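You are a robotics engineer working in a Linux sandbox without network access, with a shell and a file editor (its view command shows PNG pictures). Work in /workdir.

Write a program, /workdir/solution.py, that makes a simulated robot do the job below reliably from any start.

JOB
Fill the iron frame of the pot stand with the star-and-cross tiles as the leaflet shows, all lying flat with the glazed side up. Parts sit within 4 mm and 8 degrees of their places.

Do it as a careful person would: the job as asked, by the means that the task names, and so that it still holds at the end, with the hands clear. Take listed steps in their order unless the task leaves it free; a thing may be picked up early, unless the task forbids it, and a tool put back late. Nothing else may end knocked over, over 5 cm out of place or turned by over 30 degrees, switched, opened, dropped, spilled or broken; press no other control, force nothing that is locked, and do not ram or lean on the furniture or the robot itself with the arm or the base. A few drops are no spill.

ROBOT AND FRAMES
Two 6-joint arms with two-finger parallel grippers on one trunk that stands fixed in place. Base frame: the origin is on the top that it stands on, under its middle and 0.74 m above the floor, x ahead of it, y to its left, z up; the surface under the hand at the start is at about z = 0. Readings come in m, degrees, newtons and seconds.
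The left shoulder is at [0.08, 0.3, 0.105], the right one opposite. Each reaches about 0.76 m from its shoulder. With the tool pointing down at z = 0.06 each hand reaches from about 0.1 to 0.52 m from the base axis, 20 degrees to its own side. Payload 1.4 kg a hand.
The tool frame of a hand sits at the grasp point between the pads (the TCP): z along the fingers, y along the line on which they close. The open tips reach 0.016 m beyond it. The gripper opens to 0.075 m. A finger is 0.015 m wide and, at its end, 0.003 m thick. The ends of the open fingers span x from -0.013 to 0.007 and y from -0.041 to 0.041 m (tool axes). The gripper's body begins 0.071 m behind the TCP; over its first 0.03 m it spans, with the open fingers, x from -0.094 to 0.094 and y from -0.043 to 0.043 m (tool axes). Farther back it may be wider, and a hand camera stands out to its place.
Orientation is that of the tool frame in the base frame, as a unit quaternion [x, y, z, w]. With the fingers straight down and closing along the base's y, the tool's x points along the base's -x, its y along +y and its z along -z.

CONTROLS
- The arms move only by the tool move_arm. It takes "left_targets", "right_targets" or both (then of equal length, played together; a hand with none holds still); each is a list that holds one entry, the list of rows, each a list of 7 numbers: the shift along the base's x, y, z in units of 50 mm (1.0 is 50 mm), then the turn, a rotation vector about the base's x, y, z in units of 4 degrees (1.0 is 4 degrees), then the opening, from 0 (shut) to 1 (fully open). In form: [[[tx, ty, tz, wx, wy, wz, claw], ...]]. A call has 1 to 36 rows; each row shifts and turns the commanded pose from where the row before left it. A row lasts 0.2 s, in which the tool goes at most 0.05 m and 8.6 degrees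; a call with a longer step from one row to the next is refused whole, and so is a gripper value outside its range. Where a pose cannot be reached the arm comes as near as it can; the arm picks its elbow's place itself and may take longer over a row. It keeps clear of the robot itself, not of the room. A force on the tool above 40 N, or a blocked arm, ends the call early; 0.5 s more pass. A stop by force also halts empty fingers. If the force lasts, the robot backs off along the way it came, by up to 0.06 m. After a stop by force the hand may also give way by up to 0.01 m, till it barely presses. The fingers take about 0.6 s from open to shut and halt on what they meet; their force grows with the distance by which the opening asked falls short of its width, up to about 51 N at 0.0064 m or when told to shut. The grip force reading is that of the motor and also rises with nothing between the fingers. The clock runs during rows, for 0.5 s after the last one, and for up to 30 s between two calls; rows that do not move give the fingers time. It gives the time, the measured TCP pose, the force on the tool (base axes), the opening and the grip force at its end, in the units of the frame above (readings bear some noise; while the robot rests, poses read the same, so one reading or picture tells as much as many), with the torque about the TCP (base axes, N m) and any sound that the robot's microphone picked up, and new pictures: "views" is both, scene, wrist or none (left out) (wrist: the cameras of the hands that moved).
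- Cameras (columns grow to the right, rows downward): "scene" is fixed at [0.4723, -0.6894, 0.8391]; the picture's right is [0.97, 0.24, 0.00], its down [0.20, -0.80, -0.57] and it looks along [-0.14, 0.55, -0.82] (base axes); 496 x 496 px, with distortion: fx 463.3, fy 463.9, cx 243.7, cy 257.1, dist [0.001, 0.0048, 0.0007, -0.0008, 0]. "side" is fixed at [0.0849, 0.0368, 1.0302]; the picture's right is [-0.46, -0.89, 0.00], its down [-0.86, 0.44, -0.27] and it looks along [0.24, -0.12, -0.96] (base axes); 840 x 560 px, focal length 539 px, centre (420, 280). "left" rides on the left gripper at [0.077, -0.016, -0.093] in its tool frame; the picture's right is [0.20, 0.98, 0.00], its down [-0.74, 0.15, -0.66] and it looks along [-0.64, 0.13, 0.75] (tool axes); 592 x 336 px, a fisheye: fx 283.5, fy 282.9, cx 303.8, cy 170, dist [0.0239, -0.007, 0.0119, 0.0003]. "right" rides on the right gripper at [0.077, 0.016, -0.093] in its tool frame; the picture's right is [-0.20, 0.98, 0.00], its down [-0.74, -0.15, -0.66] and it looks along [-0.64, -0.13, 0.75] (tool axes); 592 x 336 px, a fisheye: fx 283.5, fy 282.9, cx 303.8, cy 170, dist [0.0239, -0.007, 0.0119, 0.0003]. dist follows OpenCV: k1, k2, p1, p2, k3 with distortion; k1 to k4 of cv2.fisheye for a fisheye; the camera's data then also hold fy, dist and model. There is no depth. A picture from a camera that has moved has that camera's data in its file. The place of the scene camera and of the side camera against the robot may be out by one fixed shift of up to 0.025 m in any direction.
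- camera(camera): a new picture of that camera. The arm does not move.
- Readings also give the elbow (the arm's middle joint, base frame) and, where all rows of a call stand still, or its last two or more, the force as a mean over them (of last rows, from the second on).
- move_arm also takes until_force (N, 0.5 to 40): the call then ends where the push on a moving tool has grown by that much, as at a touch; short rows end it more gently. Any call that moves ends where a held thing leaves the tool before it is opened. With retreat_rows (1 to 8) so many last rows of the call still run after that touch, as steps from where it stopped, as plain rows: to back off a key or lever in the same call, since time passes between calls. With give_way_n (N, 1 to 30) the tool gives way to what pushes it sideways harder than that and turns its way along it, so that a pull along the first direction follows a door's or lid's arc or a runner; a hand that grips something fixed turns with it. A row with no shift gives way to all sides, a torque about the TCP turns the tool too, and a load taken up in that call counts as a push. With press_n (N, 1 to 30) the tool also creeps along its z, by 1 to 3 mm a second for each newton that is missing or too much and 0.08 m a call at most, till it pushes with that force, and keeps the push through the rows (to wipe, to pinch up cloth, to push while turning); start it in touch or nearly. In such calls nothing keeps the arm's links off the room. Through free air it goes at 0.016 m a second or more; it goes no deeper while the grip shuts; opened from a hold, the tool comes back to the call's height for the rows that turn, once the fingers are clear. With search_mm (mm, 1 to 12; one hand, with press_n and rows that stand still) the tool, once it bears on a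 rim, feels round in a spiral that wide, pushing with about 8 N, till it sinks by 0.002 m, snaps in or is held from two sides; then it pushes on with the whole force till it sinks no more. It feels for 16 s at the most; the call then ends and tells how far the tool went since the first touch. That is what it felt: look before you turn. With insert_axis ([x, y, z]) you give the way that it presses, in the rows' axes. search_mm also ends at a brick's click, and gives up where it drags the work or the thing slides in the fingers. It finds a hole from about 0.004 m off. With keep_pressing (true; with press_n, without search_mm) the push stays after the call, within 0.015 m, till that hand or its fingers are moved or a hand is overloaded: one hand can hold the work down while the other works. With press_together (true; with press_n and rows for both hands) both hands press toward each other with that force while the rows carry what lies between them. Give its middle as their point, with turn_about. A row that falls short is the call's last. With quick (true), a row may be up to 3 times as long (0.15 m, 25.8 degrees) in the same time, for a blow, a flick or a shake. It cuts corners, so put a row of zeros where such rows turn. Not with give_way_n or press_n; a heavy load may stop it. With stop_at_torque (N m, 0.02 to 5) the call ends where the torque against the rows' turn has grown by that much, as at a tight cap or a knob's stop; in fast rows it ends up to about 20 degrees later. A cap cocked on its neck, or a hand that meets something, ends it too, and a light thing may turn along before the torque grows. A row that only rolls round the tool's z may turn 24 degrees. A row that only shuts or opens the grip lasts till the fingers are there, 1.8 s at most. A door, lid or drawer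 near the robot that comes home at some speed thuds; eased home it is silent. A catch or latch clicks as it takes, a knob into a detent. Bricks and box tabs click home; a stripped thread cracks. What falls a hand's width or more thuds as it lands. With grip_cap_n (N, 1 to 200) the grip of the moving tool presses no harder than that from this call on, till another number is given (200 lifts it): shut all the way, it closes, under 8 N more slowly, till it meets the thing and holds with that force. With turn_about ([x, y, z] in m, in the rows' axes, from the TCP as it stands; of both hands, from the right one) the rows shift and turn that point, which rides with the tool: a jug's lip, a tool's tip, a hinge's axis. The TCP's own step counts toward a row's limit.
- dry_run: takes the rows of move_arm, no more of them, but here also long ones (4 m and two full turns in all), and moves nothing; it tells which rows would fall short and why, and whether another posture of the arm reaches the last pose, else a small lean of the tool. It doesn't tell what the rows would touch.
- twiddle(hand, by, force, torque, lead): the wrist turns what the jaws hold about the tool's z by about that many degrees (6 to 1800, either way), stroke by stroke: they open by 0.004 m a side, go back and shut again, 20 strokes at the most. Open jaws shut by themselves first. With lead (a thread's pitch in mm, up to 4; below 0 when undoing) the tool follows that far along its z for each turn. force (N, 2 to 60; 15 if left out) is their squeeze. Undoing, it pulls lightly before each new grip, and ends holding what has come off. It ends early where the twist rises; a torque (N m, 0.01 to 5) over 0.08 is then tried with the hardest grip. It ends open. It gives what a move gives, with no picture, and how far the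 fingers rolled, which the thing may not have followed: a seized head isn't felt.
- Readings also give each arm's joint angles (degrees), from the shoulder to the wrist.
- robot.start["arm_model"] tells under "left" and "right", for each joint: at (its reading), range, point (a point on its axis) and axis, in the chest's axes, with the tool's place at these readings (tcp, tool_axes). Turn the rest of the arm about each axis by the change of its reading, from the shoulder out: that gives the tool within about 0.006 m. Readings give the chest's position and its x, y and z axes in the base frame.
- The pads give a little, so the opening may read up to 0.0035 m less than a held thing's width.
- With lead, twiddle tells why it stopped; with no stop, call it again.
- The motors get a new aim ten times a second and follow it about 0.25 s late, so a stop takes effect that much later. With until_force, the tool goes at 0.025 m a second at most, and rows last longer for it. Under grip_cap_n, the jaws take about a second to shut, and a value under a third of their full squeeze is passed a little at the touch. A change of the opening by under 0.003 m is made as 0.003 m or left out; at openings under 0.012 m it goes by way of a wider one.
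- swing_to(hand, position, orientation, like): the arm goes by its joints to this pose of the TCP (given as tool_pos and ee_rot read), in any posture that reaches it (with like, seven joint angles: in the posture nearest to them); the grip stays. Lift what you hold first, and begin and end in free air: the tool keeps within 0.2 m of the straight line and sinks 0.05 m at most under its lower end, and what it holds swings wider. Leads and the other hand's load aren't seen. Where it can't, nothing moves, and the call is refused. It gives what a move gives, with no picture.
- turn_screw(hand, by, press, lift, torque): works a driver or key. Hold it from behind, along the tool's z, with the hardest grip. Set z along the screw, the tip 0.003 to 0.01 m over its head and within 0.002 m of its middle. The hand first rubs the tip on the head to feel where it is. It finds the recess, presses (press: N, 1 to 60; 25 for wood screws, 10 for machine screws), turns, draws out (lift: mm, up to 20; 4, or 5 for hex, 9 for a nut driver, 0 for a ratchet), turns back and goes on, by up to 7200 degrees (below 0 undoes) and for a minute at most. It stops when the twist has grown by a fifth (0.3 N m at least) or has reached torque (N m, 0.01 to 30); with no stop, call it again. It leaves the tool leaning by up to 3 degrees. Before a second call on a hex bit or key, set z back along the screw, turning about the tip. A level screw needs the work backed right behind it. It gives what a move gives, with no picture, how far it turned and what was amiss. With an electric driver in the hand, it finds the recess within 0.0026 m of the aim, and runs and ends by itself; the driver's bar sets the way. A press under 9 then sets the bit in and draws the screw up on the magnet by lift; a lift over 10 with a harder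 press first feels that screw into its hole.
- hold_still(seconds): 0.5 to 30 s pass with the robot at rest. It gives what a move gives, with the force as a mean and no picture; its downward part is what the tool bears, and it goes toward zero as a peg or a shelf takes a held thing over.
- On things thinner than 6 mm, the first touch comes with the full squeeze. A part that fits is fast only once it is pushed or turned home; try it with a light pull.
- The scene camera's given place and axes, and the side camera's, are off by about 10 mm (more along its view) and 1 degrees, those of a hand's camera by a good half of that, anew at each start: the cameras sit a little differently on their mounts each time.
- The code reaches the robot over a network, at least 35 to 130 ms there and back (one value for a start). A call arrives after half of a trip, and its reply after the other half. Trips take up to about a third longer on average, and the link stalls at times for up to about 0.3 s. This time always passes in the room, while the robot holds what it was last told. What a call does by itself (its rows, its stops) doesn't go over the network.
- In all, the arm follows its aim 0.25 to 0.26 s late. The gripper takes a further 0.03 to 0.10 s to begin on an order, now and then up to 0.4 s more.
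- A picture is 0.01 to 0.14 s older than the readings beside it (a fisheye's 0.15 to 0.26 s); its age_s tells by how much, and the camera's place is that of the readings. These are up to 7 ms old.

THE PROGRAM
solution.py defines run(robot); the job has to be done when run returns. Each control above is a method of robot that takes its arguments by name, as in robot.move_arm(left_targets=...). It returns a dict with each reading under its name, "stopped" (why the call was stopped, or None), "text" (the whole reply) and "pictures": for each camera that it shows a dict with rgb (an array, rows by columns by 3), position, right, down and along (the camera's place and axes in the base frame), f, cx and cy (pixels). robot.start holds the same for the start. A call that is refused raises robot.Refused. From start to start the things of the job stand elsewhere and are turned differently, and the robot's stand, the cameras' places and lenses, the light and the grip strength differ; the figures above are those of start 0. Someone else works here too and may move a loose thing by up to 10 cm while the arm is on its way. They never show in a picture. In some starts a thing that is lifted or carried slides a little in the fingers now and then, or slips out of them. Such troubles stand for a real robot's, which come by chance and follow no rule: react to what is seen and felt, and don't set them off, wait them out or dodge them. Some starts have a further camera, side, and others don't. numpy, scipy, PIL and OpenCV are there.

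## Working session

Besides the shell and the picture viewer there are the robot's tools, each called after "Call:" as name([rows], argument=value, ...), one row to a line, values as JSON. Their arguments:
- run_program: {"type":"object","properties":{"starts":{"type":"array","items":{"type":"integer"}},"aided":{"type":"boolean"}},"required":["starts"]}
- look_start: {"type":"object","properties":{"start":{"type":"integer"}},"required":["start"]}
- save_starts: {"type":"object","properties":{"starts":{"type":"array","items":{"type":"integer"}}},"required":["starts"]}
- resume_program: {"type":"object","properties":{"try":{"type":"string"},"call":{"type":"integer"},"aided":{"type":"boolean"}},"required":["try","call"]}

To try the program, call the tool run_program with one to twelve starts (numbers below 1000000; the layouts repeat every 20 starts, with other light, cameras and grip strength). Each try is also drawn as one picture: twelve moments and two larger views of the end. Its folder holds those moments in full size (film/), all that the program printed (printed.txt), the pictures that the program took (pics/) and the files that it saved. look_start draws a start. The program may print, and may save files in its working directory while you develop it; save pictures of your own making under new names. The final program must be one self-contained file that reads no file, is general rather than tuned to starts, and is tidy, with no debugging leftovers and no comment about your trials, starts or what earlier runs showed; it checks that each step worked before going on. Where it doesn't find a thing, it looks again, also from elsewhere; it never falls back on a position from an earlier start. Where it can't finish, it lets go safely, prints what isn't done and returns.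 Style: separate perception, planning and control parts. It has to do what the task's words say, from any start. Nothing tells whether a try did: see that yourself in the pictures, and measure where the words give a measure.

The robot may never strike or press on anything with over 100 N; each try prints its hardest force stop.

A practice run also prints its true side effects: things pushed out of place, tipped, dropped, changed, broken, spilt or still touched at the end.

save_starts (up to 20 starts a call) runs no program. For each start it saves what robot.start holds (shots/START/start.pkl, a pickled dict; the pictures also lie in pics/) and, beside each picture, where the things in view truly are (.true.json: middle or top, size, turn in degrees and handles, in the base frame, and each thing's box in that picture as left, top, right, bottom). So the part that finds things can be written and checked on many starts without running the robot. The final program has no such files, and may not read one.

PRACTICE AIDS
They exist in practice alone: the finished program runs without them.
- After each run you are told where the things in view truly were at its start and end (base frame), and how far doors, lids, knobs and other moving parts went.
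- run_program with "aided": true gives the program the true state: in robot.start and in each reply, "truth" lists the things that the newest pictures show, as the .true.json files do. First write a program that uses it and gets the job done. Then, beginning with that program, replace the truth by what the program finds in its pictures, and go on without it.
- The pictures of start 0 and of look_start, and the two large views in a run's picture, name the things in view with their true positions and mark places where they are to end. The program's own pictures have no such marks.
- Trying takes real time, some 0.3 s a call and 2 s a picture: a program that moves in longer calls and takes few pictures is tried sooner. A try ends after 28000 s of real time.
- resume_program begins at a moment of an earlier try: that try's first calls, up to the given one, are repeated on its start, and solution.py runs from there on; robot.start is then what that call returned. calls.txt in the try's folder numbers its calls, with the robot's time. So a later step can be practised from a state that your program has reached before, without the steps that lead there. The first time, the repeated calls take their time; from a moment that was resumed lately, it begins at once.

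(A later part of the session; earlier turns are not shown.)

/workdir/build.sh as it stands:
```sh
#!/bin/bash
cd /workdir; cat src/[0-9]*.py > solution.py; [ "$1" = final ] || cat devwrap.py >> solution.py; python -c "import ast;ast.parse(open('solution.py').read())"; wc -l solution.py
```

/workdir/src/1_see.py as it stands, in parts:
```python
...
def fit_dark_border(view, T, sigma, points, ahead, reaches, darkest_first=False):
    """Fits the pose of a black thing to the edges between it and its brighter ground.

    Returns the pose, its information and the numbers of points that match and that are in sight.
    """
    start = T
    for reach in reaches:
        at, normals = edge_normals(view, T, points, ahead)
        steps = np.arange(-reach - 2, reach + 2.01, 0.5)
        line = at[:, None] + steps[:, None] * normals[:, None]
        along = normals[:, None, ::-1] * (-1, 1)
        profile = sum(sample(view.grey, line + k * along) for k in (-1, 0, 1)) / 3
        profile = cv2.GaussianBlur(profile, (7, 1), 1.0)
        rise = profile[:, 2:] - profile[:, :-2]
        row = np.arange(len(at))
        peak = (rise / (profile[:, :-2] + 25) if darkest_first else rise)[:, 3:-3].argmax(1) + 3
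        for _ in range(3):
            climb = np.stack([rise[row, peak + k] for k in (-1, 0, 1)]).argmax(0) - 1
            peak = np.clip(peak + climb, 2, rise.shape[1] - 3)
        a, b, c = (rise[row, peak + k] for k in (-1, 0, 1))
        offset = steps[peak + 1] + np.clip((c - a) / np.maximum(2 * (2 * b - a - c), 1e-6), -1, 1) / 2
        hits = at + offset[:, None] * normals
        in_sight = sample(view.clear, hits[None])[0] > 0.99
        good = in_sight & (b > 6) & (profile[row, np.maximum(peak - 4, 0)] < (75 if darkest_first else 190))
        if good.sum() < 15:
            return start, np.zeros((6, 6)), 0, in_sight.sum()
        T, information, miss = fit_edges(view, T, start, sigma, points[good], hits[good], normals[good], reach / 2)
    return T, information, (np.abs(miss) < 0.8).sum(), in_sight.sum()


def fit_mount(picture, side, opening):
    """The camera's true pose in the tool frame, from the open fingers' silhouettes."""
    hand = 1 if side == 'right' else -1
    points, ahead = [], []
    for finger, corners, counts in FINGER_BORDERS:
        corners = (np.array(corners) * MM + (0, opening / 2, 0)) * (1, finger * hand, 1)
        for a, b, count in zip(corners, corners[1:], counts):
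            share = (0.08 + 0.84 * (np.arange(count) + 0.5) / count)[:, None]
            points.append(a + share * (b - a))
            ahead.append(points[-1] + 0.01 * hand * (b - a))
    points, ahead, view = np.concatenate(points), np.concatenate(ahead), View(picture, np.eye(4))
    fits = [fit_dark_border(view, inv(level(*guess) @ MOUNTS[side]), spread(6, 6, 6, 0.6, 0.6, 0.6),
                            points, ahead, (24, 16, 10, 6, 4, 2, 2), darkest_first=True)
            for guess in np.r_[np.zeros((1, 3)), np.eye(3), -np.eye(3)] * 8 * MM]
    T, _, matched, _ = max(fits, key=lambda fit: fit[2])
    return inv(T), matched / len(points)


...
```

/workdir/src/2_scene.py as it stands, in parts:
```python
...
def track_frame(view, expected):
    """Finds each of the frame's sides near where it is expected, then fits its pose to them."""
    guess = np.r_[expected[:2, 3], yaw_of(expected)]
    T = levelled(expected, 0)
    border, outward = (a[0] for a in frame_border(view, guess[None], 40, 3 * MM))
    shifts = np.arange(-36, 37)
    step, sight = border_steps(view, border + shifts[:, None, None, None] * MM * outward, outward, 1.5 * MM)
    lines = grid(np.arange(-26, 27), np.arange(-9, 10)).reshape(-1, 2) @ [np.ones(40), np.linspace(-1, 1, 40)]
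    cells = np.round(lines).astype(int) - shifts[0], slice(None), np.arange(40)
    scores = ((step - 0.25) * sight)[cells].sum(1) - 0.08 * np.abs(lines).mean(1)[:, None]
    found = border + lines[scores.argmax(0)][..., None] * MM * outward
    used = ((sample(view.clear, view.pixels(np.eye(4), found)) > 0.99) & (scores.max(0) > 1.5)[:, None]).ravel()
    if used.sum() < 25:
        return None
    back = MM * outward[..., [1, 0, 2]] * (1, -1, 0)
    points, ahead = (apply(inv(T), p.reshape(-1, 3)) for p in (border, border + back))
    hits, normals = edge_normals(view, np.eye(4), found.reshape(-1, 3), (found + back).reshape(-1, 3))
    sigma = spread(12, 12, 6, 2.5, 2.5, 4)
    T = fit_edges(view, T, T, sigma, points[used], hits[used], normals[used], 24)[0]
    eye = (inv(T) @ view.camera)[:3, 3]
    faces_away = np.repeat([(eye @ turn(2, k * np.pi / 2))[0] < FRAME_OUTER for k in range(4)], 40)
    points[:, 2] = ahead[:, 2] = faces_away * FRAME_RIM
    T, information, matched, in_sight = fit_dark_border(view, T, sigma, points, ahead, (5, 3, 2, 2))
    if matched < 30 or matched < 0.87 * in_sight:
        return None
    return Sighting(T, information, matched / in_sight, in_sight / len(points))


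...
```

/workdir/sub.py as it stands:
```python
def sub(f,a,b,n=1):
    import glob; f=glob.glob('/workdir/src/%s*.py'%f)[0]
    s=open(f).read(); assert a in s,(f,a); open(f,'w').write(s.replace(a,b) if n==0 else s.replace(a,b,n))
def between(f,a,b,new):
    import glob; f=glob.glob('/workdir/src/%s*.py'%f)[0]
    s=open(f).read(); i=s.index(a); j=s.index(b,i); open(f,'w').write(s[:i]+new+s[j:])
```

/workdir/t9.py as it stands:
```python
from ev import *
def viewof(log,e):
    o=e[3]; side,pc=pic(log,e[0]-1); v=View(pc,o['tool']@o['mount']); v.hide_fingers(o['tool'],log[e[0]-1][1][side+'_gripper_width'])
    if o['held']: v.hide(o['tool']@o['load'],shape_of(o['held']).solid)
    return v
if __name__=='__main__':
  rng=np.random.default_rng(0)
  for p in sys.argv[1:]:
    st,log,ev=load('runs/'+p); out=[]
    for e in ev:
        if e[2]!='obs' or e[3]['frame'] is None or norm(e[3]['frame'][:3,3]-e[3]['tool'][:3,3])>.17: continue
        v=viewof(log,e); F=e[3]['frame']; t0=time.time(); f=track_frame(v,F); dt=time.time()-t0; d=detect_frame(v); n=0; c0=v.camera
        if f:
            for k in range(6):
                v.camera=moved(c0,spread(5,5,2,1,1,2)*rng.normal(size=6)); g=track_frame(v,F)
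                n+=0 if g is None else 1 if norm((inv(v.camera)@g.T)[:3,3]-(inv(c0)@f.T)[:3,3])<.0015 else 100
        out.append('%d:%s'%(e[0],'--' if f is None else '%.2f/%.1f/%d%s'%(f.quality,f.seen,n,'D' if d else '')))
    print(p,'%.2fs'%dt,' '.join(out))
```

View /workdir/v/a.png

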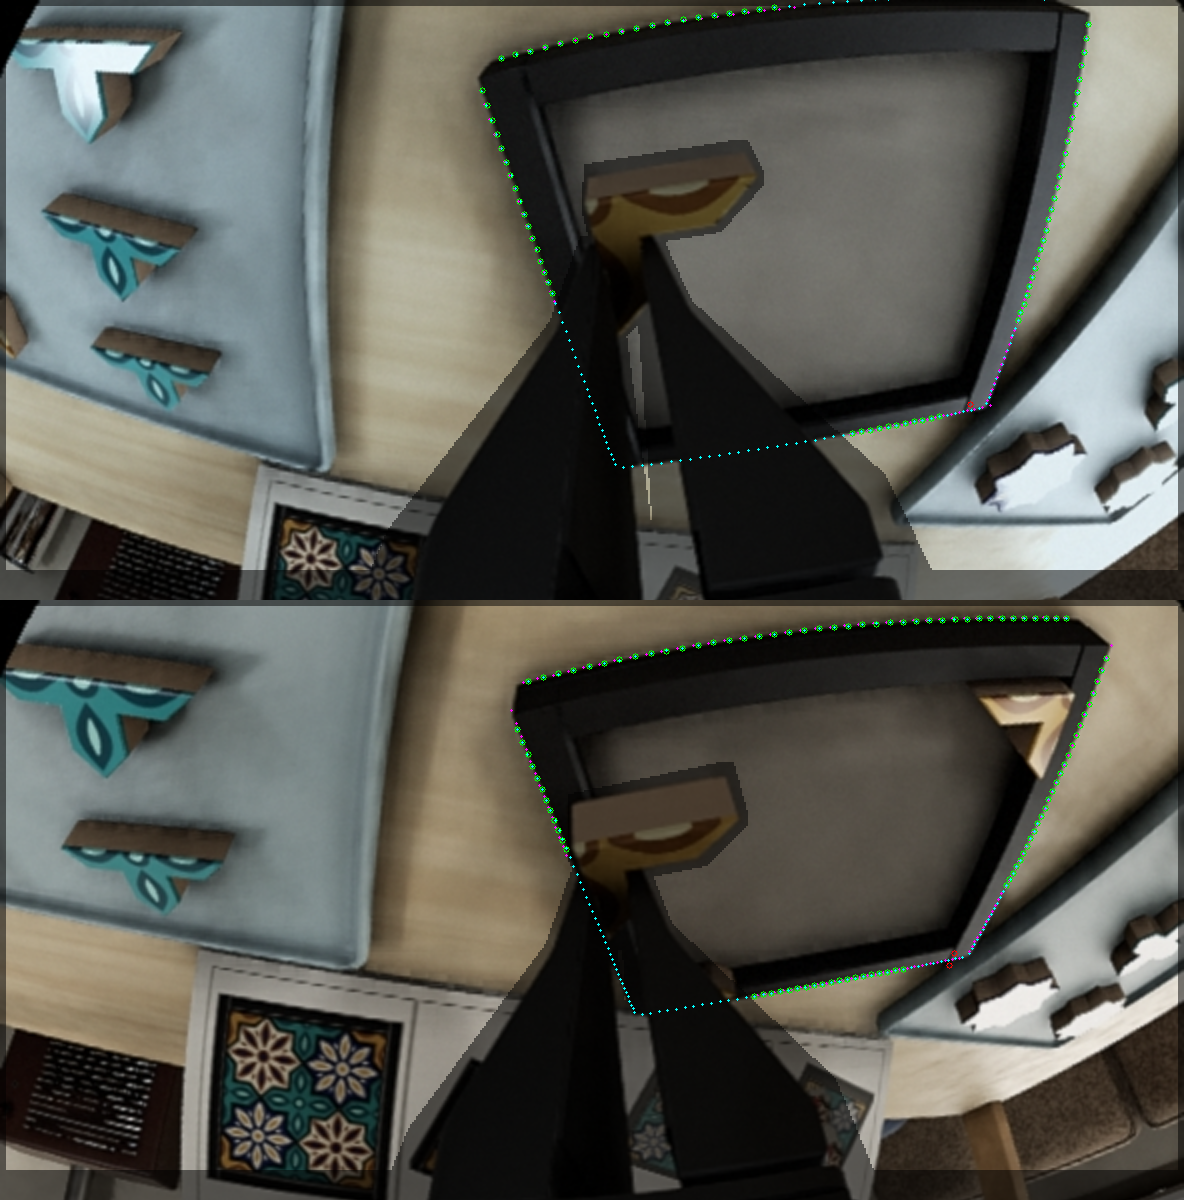

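```bash
cd /workdir && python - <<'E'
from sub import *
sub('1',"Returns the pose, its information and the numbers of points that match and that are in sight.","Returns the pose, its information, and how many points match an edge, miss one, and are in sight.")
sub('1',"return start, np.zeros((6, 6)), 0, in_sight.sum()","return start, np.zeros((6, 6)), 0, 0, in_sight.sum()")
sub('1',"return T, information, (np.abs(miss) < 0.8).sum(), in_sight.sum()","return T, information, (np.abs(miss) < 0.8).sum(), (np.abs(miss) >= 0.8).sum(), in_sight.sum()")
sub('1',"T, _, matched, _ = max(fits","T, _, matched, _, _ = max(fits")
sub('2',"T, information, matched, in_sight = fit_dark","T, information, matched, missed, in_sight = fit_dark")
sub('2',"if matched < 30 or matched < 0.87 * in_sight:","if matched < 30 or matched - 1.5 * missed < 0.7 * in_sight:")
E
python t9.py 006_start14 006_start7 006_start2 005_start2; ./build.sh
```

```text
006_start14 0.03s 21:0.98/0.5/6D 31:0.94/0.7/6D 55:0.82/0.6/302
006_start7 0.03s 21:1.00/0.8/6D 23:1.00/0.5/204 45:0.97/0.7/6D 49:0.97/0.7/6D 59:0.99/0.7/6D 66:0.97/0.7/6D 71:0.98/0.8/6D 89:1.00/0.7/6D 91:1.00/0.7/6D 98:0.98/0.7/6D 105:1.00/0.7/6D 110:0.97/0.8/6D 136:0.82/0.7/6D
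006_start2 0.03s 15:1.00/0.7/6D 17:1.00/0.4/6 46:1.00/0.6/6D
005_start2 0.04s 15:1.00/0.7/6D 17:1.00/0.4/6 40:1.00/0.6/105D 44:1.00/0.6/6D 50:1.00/0.6/6D 57:1.00/0.6/6D 61:1.00/0.8/6D
1536 solution.py
```

Call:
run_program(starts=[2,7,14,1], aided=true)

```text
start 2: the program ran to its end; ended at 1102 s after 759 calls; force stops 0; side effects: none; picture: runs/007_start2/film.png
truly, at the start (base frame, m): iron tile frame middle [0.396, -0.223, 0.009], turned -85.0 degrees; teal edge tile middle [0.273, -0.451, 0.014], turned -94.0 degrees; yellow corner tile middle [0.344, -0.574, 0.014], turned -96.0 degrees; cream star tile middle [0.422, 0.118, 0.014], turned -90.0 degrees; teal edge tile middle [0.342, -0.449, 0.014], turned -87.0 degrees; yellow corner tile middle [0.416, -0.57, 0.014], turned -81.0 degrees; yellow corner tile middle [0.482, -0.573, 0.014], turned -90.0 degrees; teal edge tile middle [0.411, -0.451, 0.014], turned -92.0 degrees; blue star tile middle [0.427, -0.022, 0.014], turned -83.0 degrees; blue star tile middle [0.246, 0.112, 0.014], turned -97.0 degrees; teal edge tile middle [0.48, -0.448, 0.014], turned -85.0 degrees; cream star tile middle [0.251, -0.028, 0.014], turned -76.0 degrees; yellow corner tile middle [0.279, -0.571, 0.014], turned -86.0 degrees; teal cross tile middle [0.337, 0.045, 0.014], turned -83.0 degrees; edge tile tray middle [0.375, -0.5, 0.007], turned -90.0 degrees; star tile tray middle [0.337, 0.045, 0.007], turned -88.0 degrees
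truly, at the end (base frame, m): iron tile frame middle [0.396, -0.223, 0.009], turned -85.0 degrees; teal edge tile middle [0.391, -0.169, 0.015], turned -177.0 degrees; yellow corner tile middle [0.456, -0.272, 0.015], turned 96.0 degrees; cream star tile middle [0.429, -0.184, 0.015], turned -174.0 degrees; teal edge tile middle [0.341, -0.229, 0.015], turned -85.0 degrees; yellow corner tile middle [0.346, -0.282, 0.015], turned 6.0 degrees; yellow corner tile middle [0.336, -0.173, 0.015], turned -86.0 degrees; teal edge tile middle [0.401, -0.277, 0.015], turned 5.0 degrees; blue star tile middle [0.356, -0.19, 0.015], turned -176.0 degrees; blue star tile middle [0.435, -0.256, 0.015], turned -176.0 degrees; teal edge tile middle [0.451, -0.219, 0.015], turned 95.0 degrees; cream star tile middle [0.362, -0.263, 0.015], turned -174.0 degrees; yellow corner tile middle [0.445, -0.162, 0.015], turned -174.0 degrees; teal cross tile middle [0.396, -0.224, 0.015], turned -84.0 degrees; edge tile tray middle [0.375, -0.5, 0.007], turned -90.0 degrees; star tile tray middle [0.337, 0.045, 0.007], turned -88.0 degrees
Setback: the teal edge tile is not where it was
Setback: the teal edge tile is not where it was
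Setback: the teal edge tile is not where it was
Setback: the teal edge tile is not where it was
calls 759 time 1102.0

start 7: the program ran to its end; ended at 280 s after 168 calls; force stops 0; side effects: tiling corner2 is still touched; picture: runs/007_start7/film.png
truly, at the start (base frame, m): iron tile frame middle [0.41, -0.218, 0.009], turned -56.0 degrees; teal edge tile middle [0.273, -0.451, 0.014], turned -94.0 degrees; yellow corner tile middle [0.344, -0.574, 0.014], turned -96.0 degrees; cream star tile middle [0.463, 0.13, 0.014], turned -92.0 degrees; teal edge tile middle [0.342, -0.449, 0.014], turned -87.0 degrees; yellow corner tile middle [0.416, -0.57, 0.014], turned -81.0 degrees; yellow corner tile middle [0.482, -0.573, 0.014], turned -90.0 degrees; teal edge tile middle [0.411, -0.451, 0.014], turned -92.0 degrees; blue star tile middle [0.463, -0.01, 0.014], turned -85.0 degrees; blue star tile middle [0.287, 0.13, 0.014], turned -99.0 degrees; teal edge tile middle [0.48, -0.448, 0.014], turned -85.0 degrees; cream star tile middle [0.287, -0.01, 0.014], turned -78.0 degrees; yellow corner tile middle [0.279, -0.571, 0.014], turned -86.0 degrees; teal cross tile middle [0.375, 0.06, 0.014], turned -85.0 degrees; edge tile tray middle [0.375, -0.5, 0.007], turned -90.0 degrees; star tile tray middle [0.375, 0.06, 0.007], turned -90.0 degrees
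truly, at the end (base frame, m): iron tile frame middle [0.41, -0.218, 0.009], turned -56.0 degrees; teal edge tile middle [0.273, -0.451, 0.014], turned -94.0 degrees; yellow corner tile middle [0.336, -0.202, 0.015], turned -56.0 degrees; cream star tile middle [0.463, 0.13, 0.014], turned -92.0 degrees; teal edge tile middle [0.342, -0.449, 0.014], turned -87.0 degrees; yellow corner tile middle [0.396, -0.288, 0.028], turned 33.0 degrees; yellow corner tile middle [0.482, -0.572, 0.014], turned -90.0 degrees; teal edge tile middle [0.411, -0.451, 0.014], turned -92.0 degrees; blue star tile middle [0.463, -0.01, 0.014], turned -85.0 degrees; blue star tile middle [0.287, 0.13, 0.014], turned -99.0 degrees; teal edge tile middle [0.48, -0.448, 0.014], turned -85.0 degrees; cream star tile middle [0.287, -0.01, 0.014], turned -78.0 degrees; yellow corner tile middle [0.485, -0.232, 0.015], turned 124.0 degrees; teal cross tile middle [0.375, 0.06, 0.014], turned -85.0 degrees; edge tile tray middle [0.375, -0.5, 0.007], turned -90.0 degrees; pot stand leaflet middle [0.644, -0.24, 0.133], turned -90.0 degrees
Setback: the fingers did not close on the yellow corner tile as planned
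Setback: the frame is not where it was
calls 168 time 280.3

start 14: the program ran to its end; ended at 511 s after 321 calls; force stops 0; side effects: tiling corner3 is still touched; picture: runs/007_start14/film.png
truly, at the start (base frame, m): iron tile frame middle [0.312, -0.21, 0.009], turned -64.0 degrees; teal edge tile middle [0.219, -0.448, 0.014], turned -98.0 degrees; yellow corner tile middle [0.281, -0.576, 0.014], turned -100.0 degrees; cream star tile middle [0.394, 0.131, 0.014], turned -92.0 degrees; teal edge tile middle [0.288, -0.451, 0.014], turned -91.0 degrees; yellow corner tile middle [0.354, -0.576, 0.014], turned -85.0 degrees; yellow corner tile middle [0.419, -0.584, 0.014], turned -94.0 degrees; teal edge tile middle [0.357, -0.457, 0.014], turned -96.0 degrees; blue star tile middle [0.395, -0.009, 0.014], turned -85.0 degrees; blue star tile middle [0.218, 0.131, 0.014], turned -99.0 degrees; teal edge tile middle [0.426, -0.46, 0.014], turned -89.0 degrees; cream star tile middle [0.219, -0.009, 0.014], turned -78.0 degrees; yellow corner tile middle [0.216, -0.568, 0.014], turned -90.0 degrees; teal cross tile middle [0.306, 0.061, 0.014], turned -85.0 degrees; edge tile tray middle [0.318, -0.504, 0.007], turned -94.0 degrees; star tile tray middle [0.306, 0.061, 0.007], turned -90.0 degrees
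truly, at the end (base frame, m): iron tile frame middle [0.312, -0.21, 0.009], turned -64.0 degrees; teal edge tile middle [0.219, -0.448, 0.014], turned -98.0 degrees; yellow corner tile middle [0.382, -0.234, 0.015], turned 116.0 degrees; cream star tile middle [0.394, 0.131, 0.014], turned -92.0 degrees; teal edge tile middle [0.288, -0.451, 0.014], turned -91.0 degrees; yellow corner tile middle [0.335, -0.141, 0.015], turned -154.0 degrees; yellow corner tile middle [0.291, -0.279, 0.031], turned 25.0 degrees; teal edge tile middle [0.357, -0.457, 0.014], turned -96.0 degrees; blue star tile middle [0.395, -0.009, 0.014], turned -85.0 degrees; blue star tile middle [0.218, 0.131, 0.014], turned -99.0 degrees; teal edge tile middle [0.426, -0.46, 0.014], turned -89.0 degrees; cream star tile middle [0.219, -0.009, 0.014], turned -78.0 degrees; yellow corner tile middle [0.292, -0.281, 0.015], turned 28.0 degrees; teal cross tile middle [0.306, 0.061, 0.014], turned -85.0 degrees; edge tile tray middle [0.318, -0.504, 0.007], turned -94.0 degrees; star tile tray middle [0.306, 0.061, 0.007], turned -90.0 degrees
Setback: the yellow corner tile is not where it was
Setback: the frame is not where it was
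calls 321 time 511.1

start 1: the program ran to its end; ended at 667 s after 425 calls; force stops 0; side effects: tiling star2 is still touched; picture: runs/007_start1/film.png
truly, at the start (base frame, m): iron tile frame middle [0.355, -0.223, 0.009], turned -75.0 degrees; teal edge tile middle [0.273, -0.451, 0.014], turned -94.0 degrees; yellow corner tile middle [0.344, -0.574, 0.014], turned -96.0 degrees; cream star tile middle [0.42, 0.134, 0.014], turned -86.0 degrees; teal edge tile middle [0.342, -0.449, 0.014], turned -87.0 degrees; yellow corner tile middle [0.416, -0.57, 0.014], turned -81.0 degrees; yellow corner tile middle [0.482, -0.573, 0.014], turned -90.0 degrees; teal edge tile middle [0.411, -0.451, 0.014], turned -92.0 degrees; blue star tile middle [0.435, -0.005, 0.014], turned -79.0 degrees; blue star tile middle [0.245, 0.115, 0.014], turned -93.0 degrees; teal edge tile middle [0.48, -0.448, 0.014], turned -85.0 degrees; cream star tile middle [0.26, -0.024, 0.014], turned -72.0 degrees; yellow corner tile middle [0.279, -0.571, 0.014], turned -86.0 degrees; teal cross tile middle [0.34, 0.055, 0.014], turned -79.0 degrees; edge tile tray middle [0.375, -0.5, 0.007], turned -90.0 degrees; star tile tray middle [0.34, 0.055, 0.007], turned -84.0 degrees
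truly, at the end (base frame, m): iron tile frame middle [0.383, -0.289, 0.009], turned -89.0 degrees; teal edge tile middle [0.327, -0.29, 0.015], turned -89.0 degrees; yellow corner tile middle [0.435, -0.234, 0.015], turned -177.0 degrees; cream star tile middle [0.42, 0.134, 0.014], turned -86.0 degrees; teal edge tile middle [0.384, -0.343, 0.015], turned 1.0 degrees; yellow corner tile middle [0.33, -0.344, 0.015], turned -2.0 degrees; yellow corner tile middle [0.326, -0.236, 0.015], turned -89.0 degrees; teal edge tile middle [0.437, -0.287, 0.015], turned 91.0 degrees; blue star tile middle [0.388, -0.17, 0.021], turned 108.0 degrees; blue star tile middle [0.345, -0.255, 0.015], turned -134.0 degrees; teal edge tile middle [0.381, -0.235, 0.015], turned 180.0 degrees; cream star tile middle [0.26, -0.024, 0.014], turned -72.0 degrees; yellow corner tile middle [0.435, -0.342, 0.015], turned 91.0 degrees; teal cross tile middle [0.34, 0.055, 0.014], turned -79.0 degrees; star tile tray middle [0.34, 0.055, 0.007], turned -84.0 degrees; pot stand leaflet middle [0.65, -0.22, 0.133], turned -89.0 degrees
Setback: the frame is not where it was
calls 425 time 667.4
```

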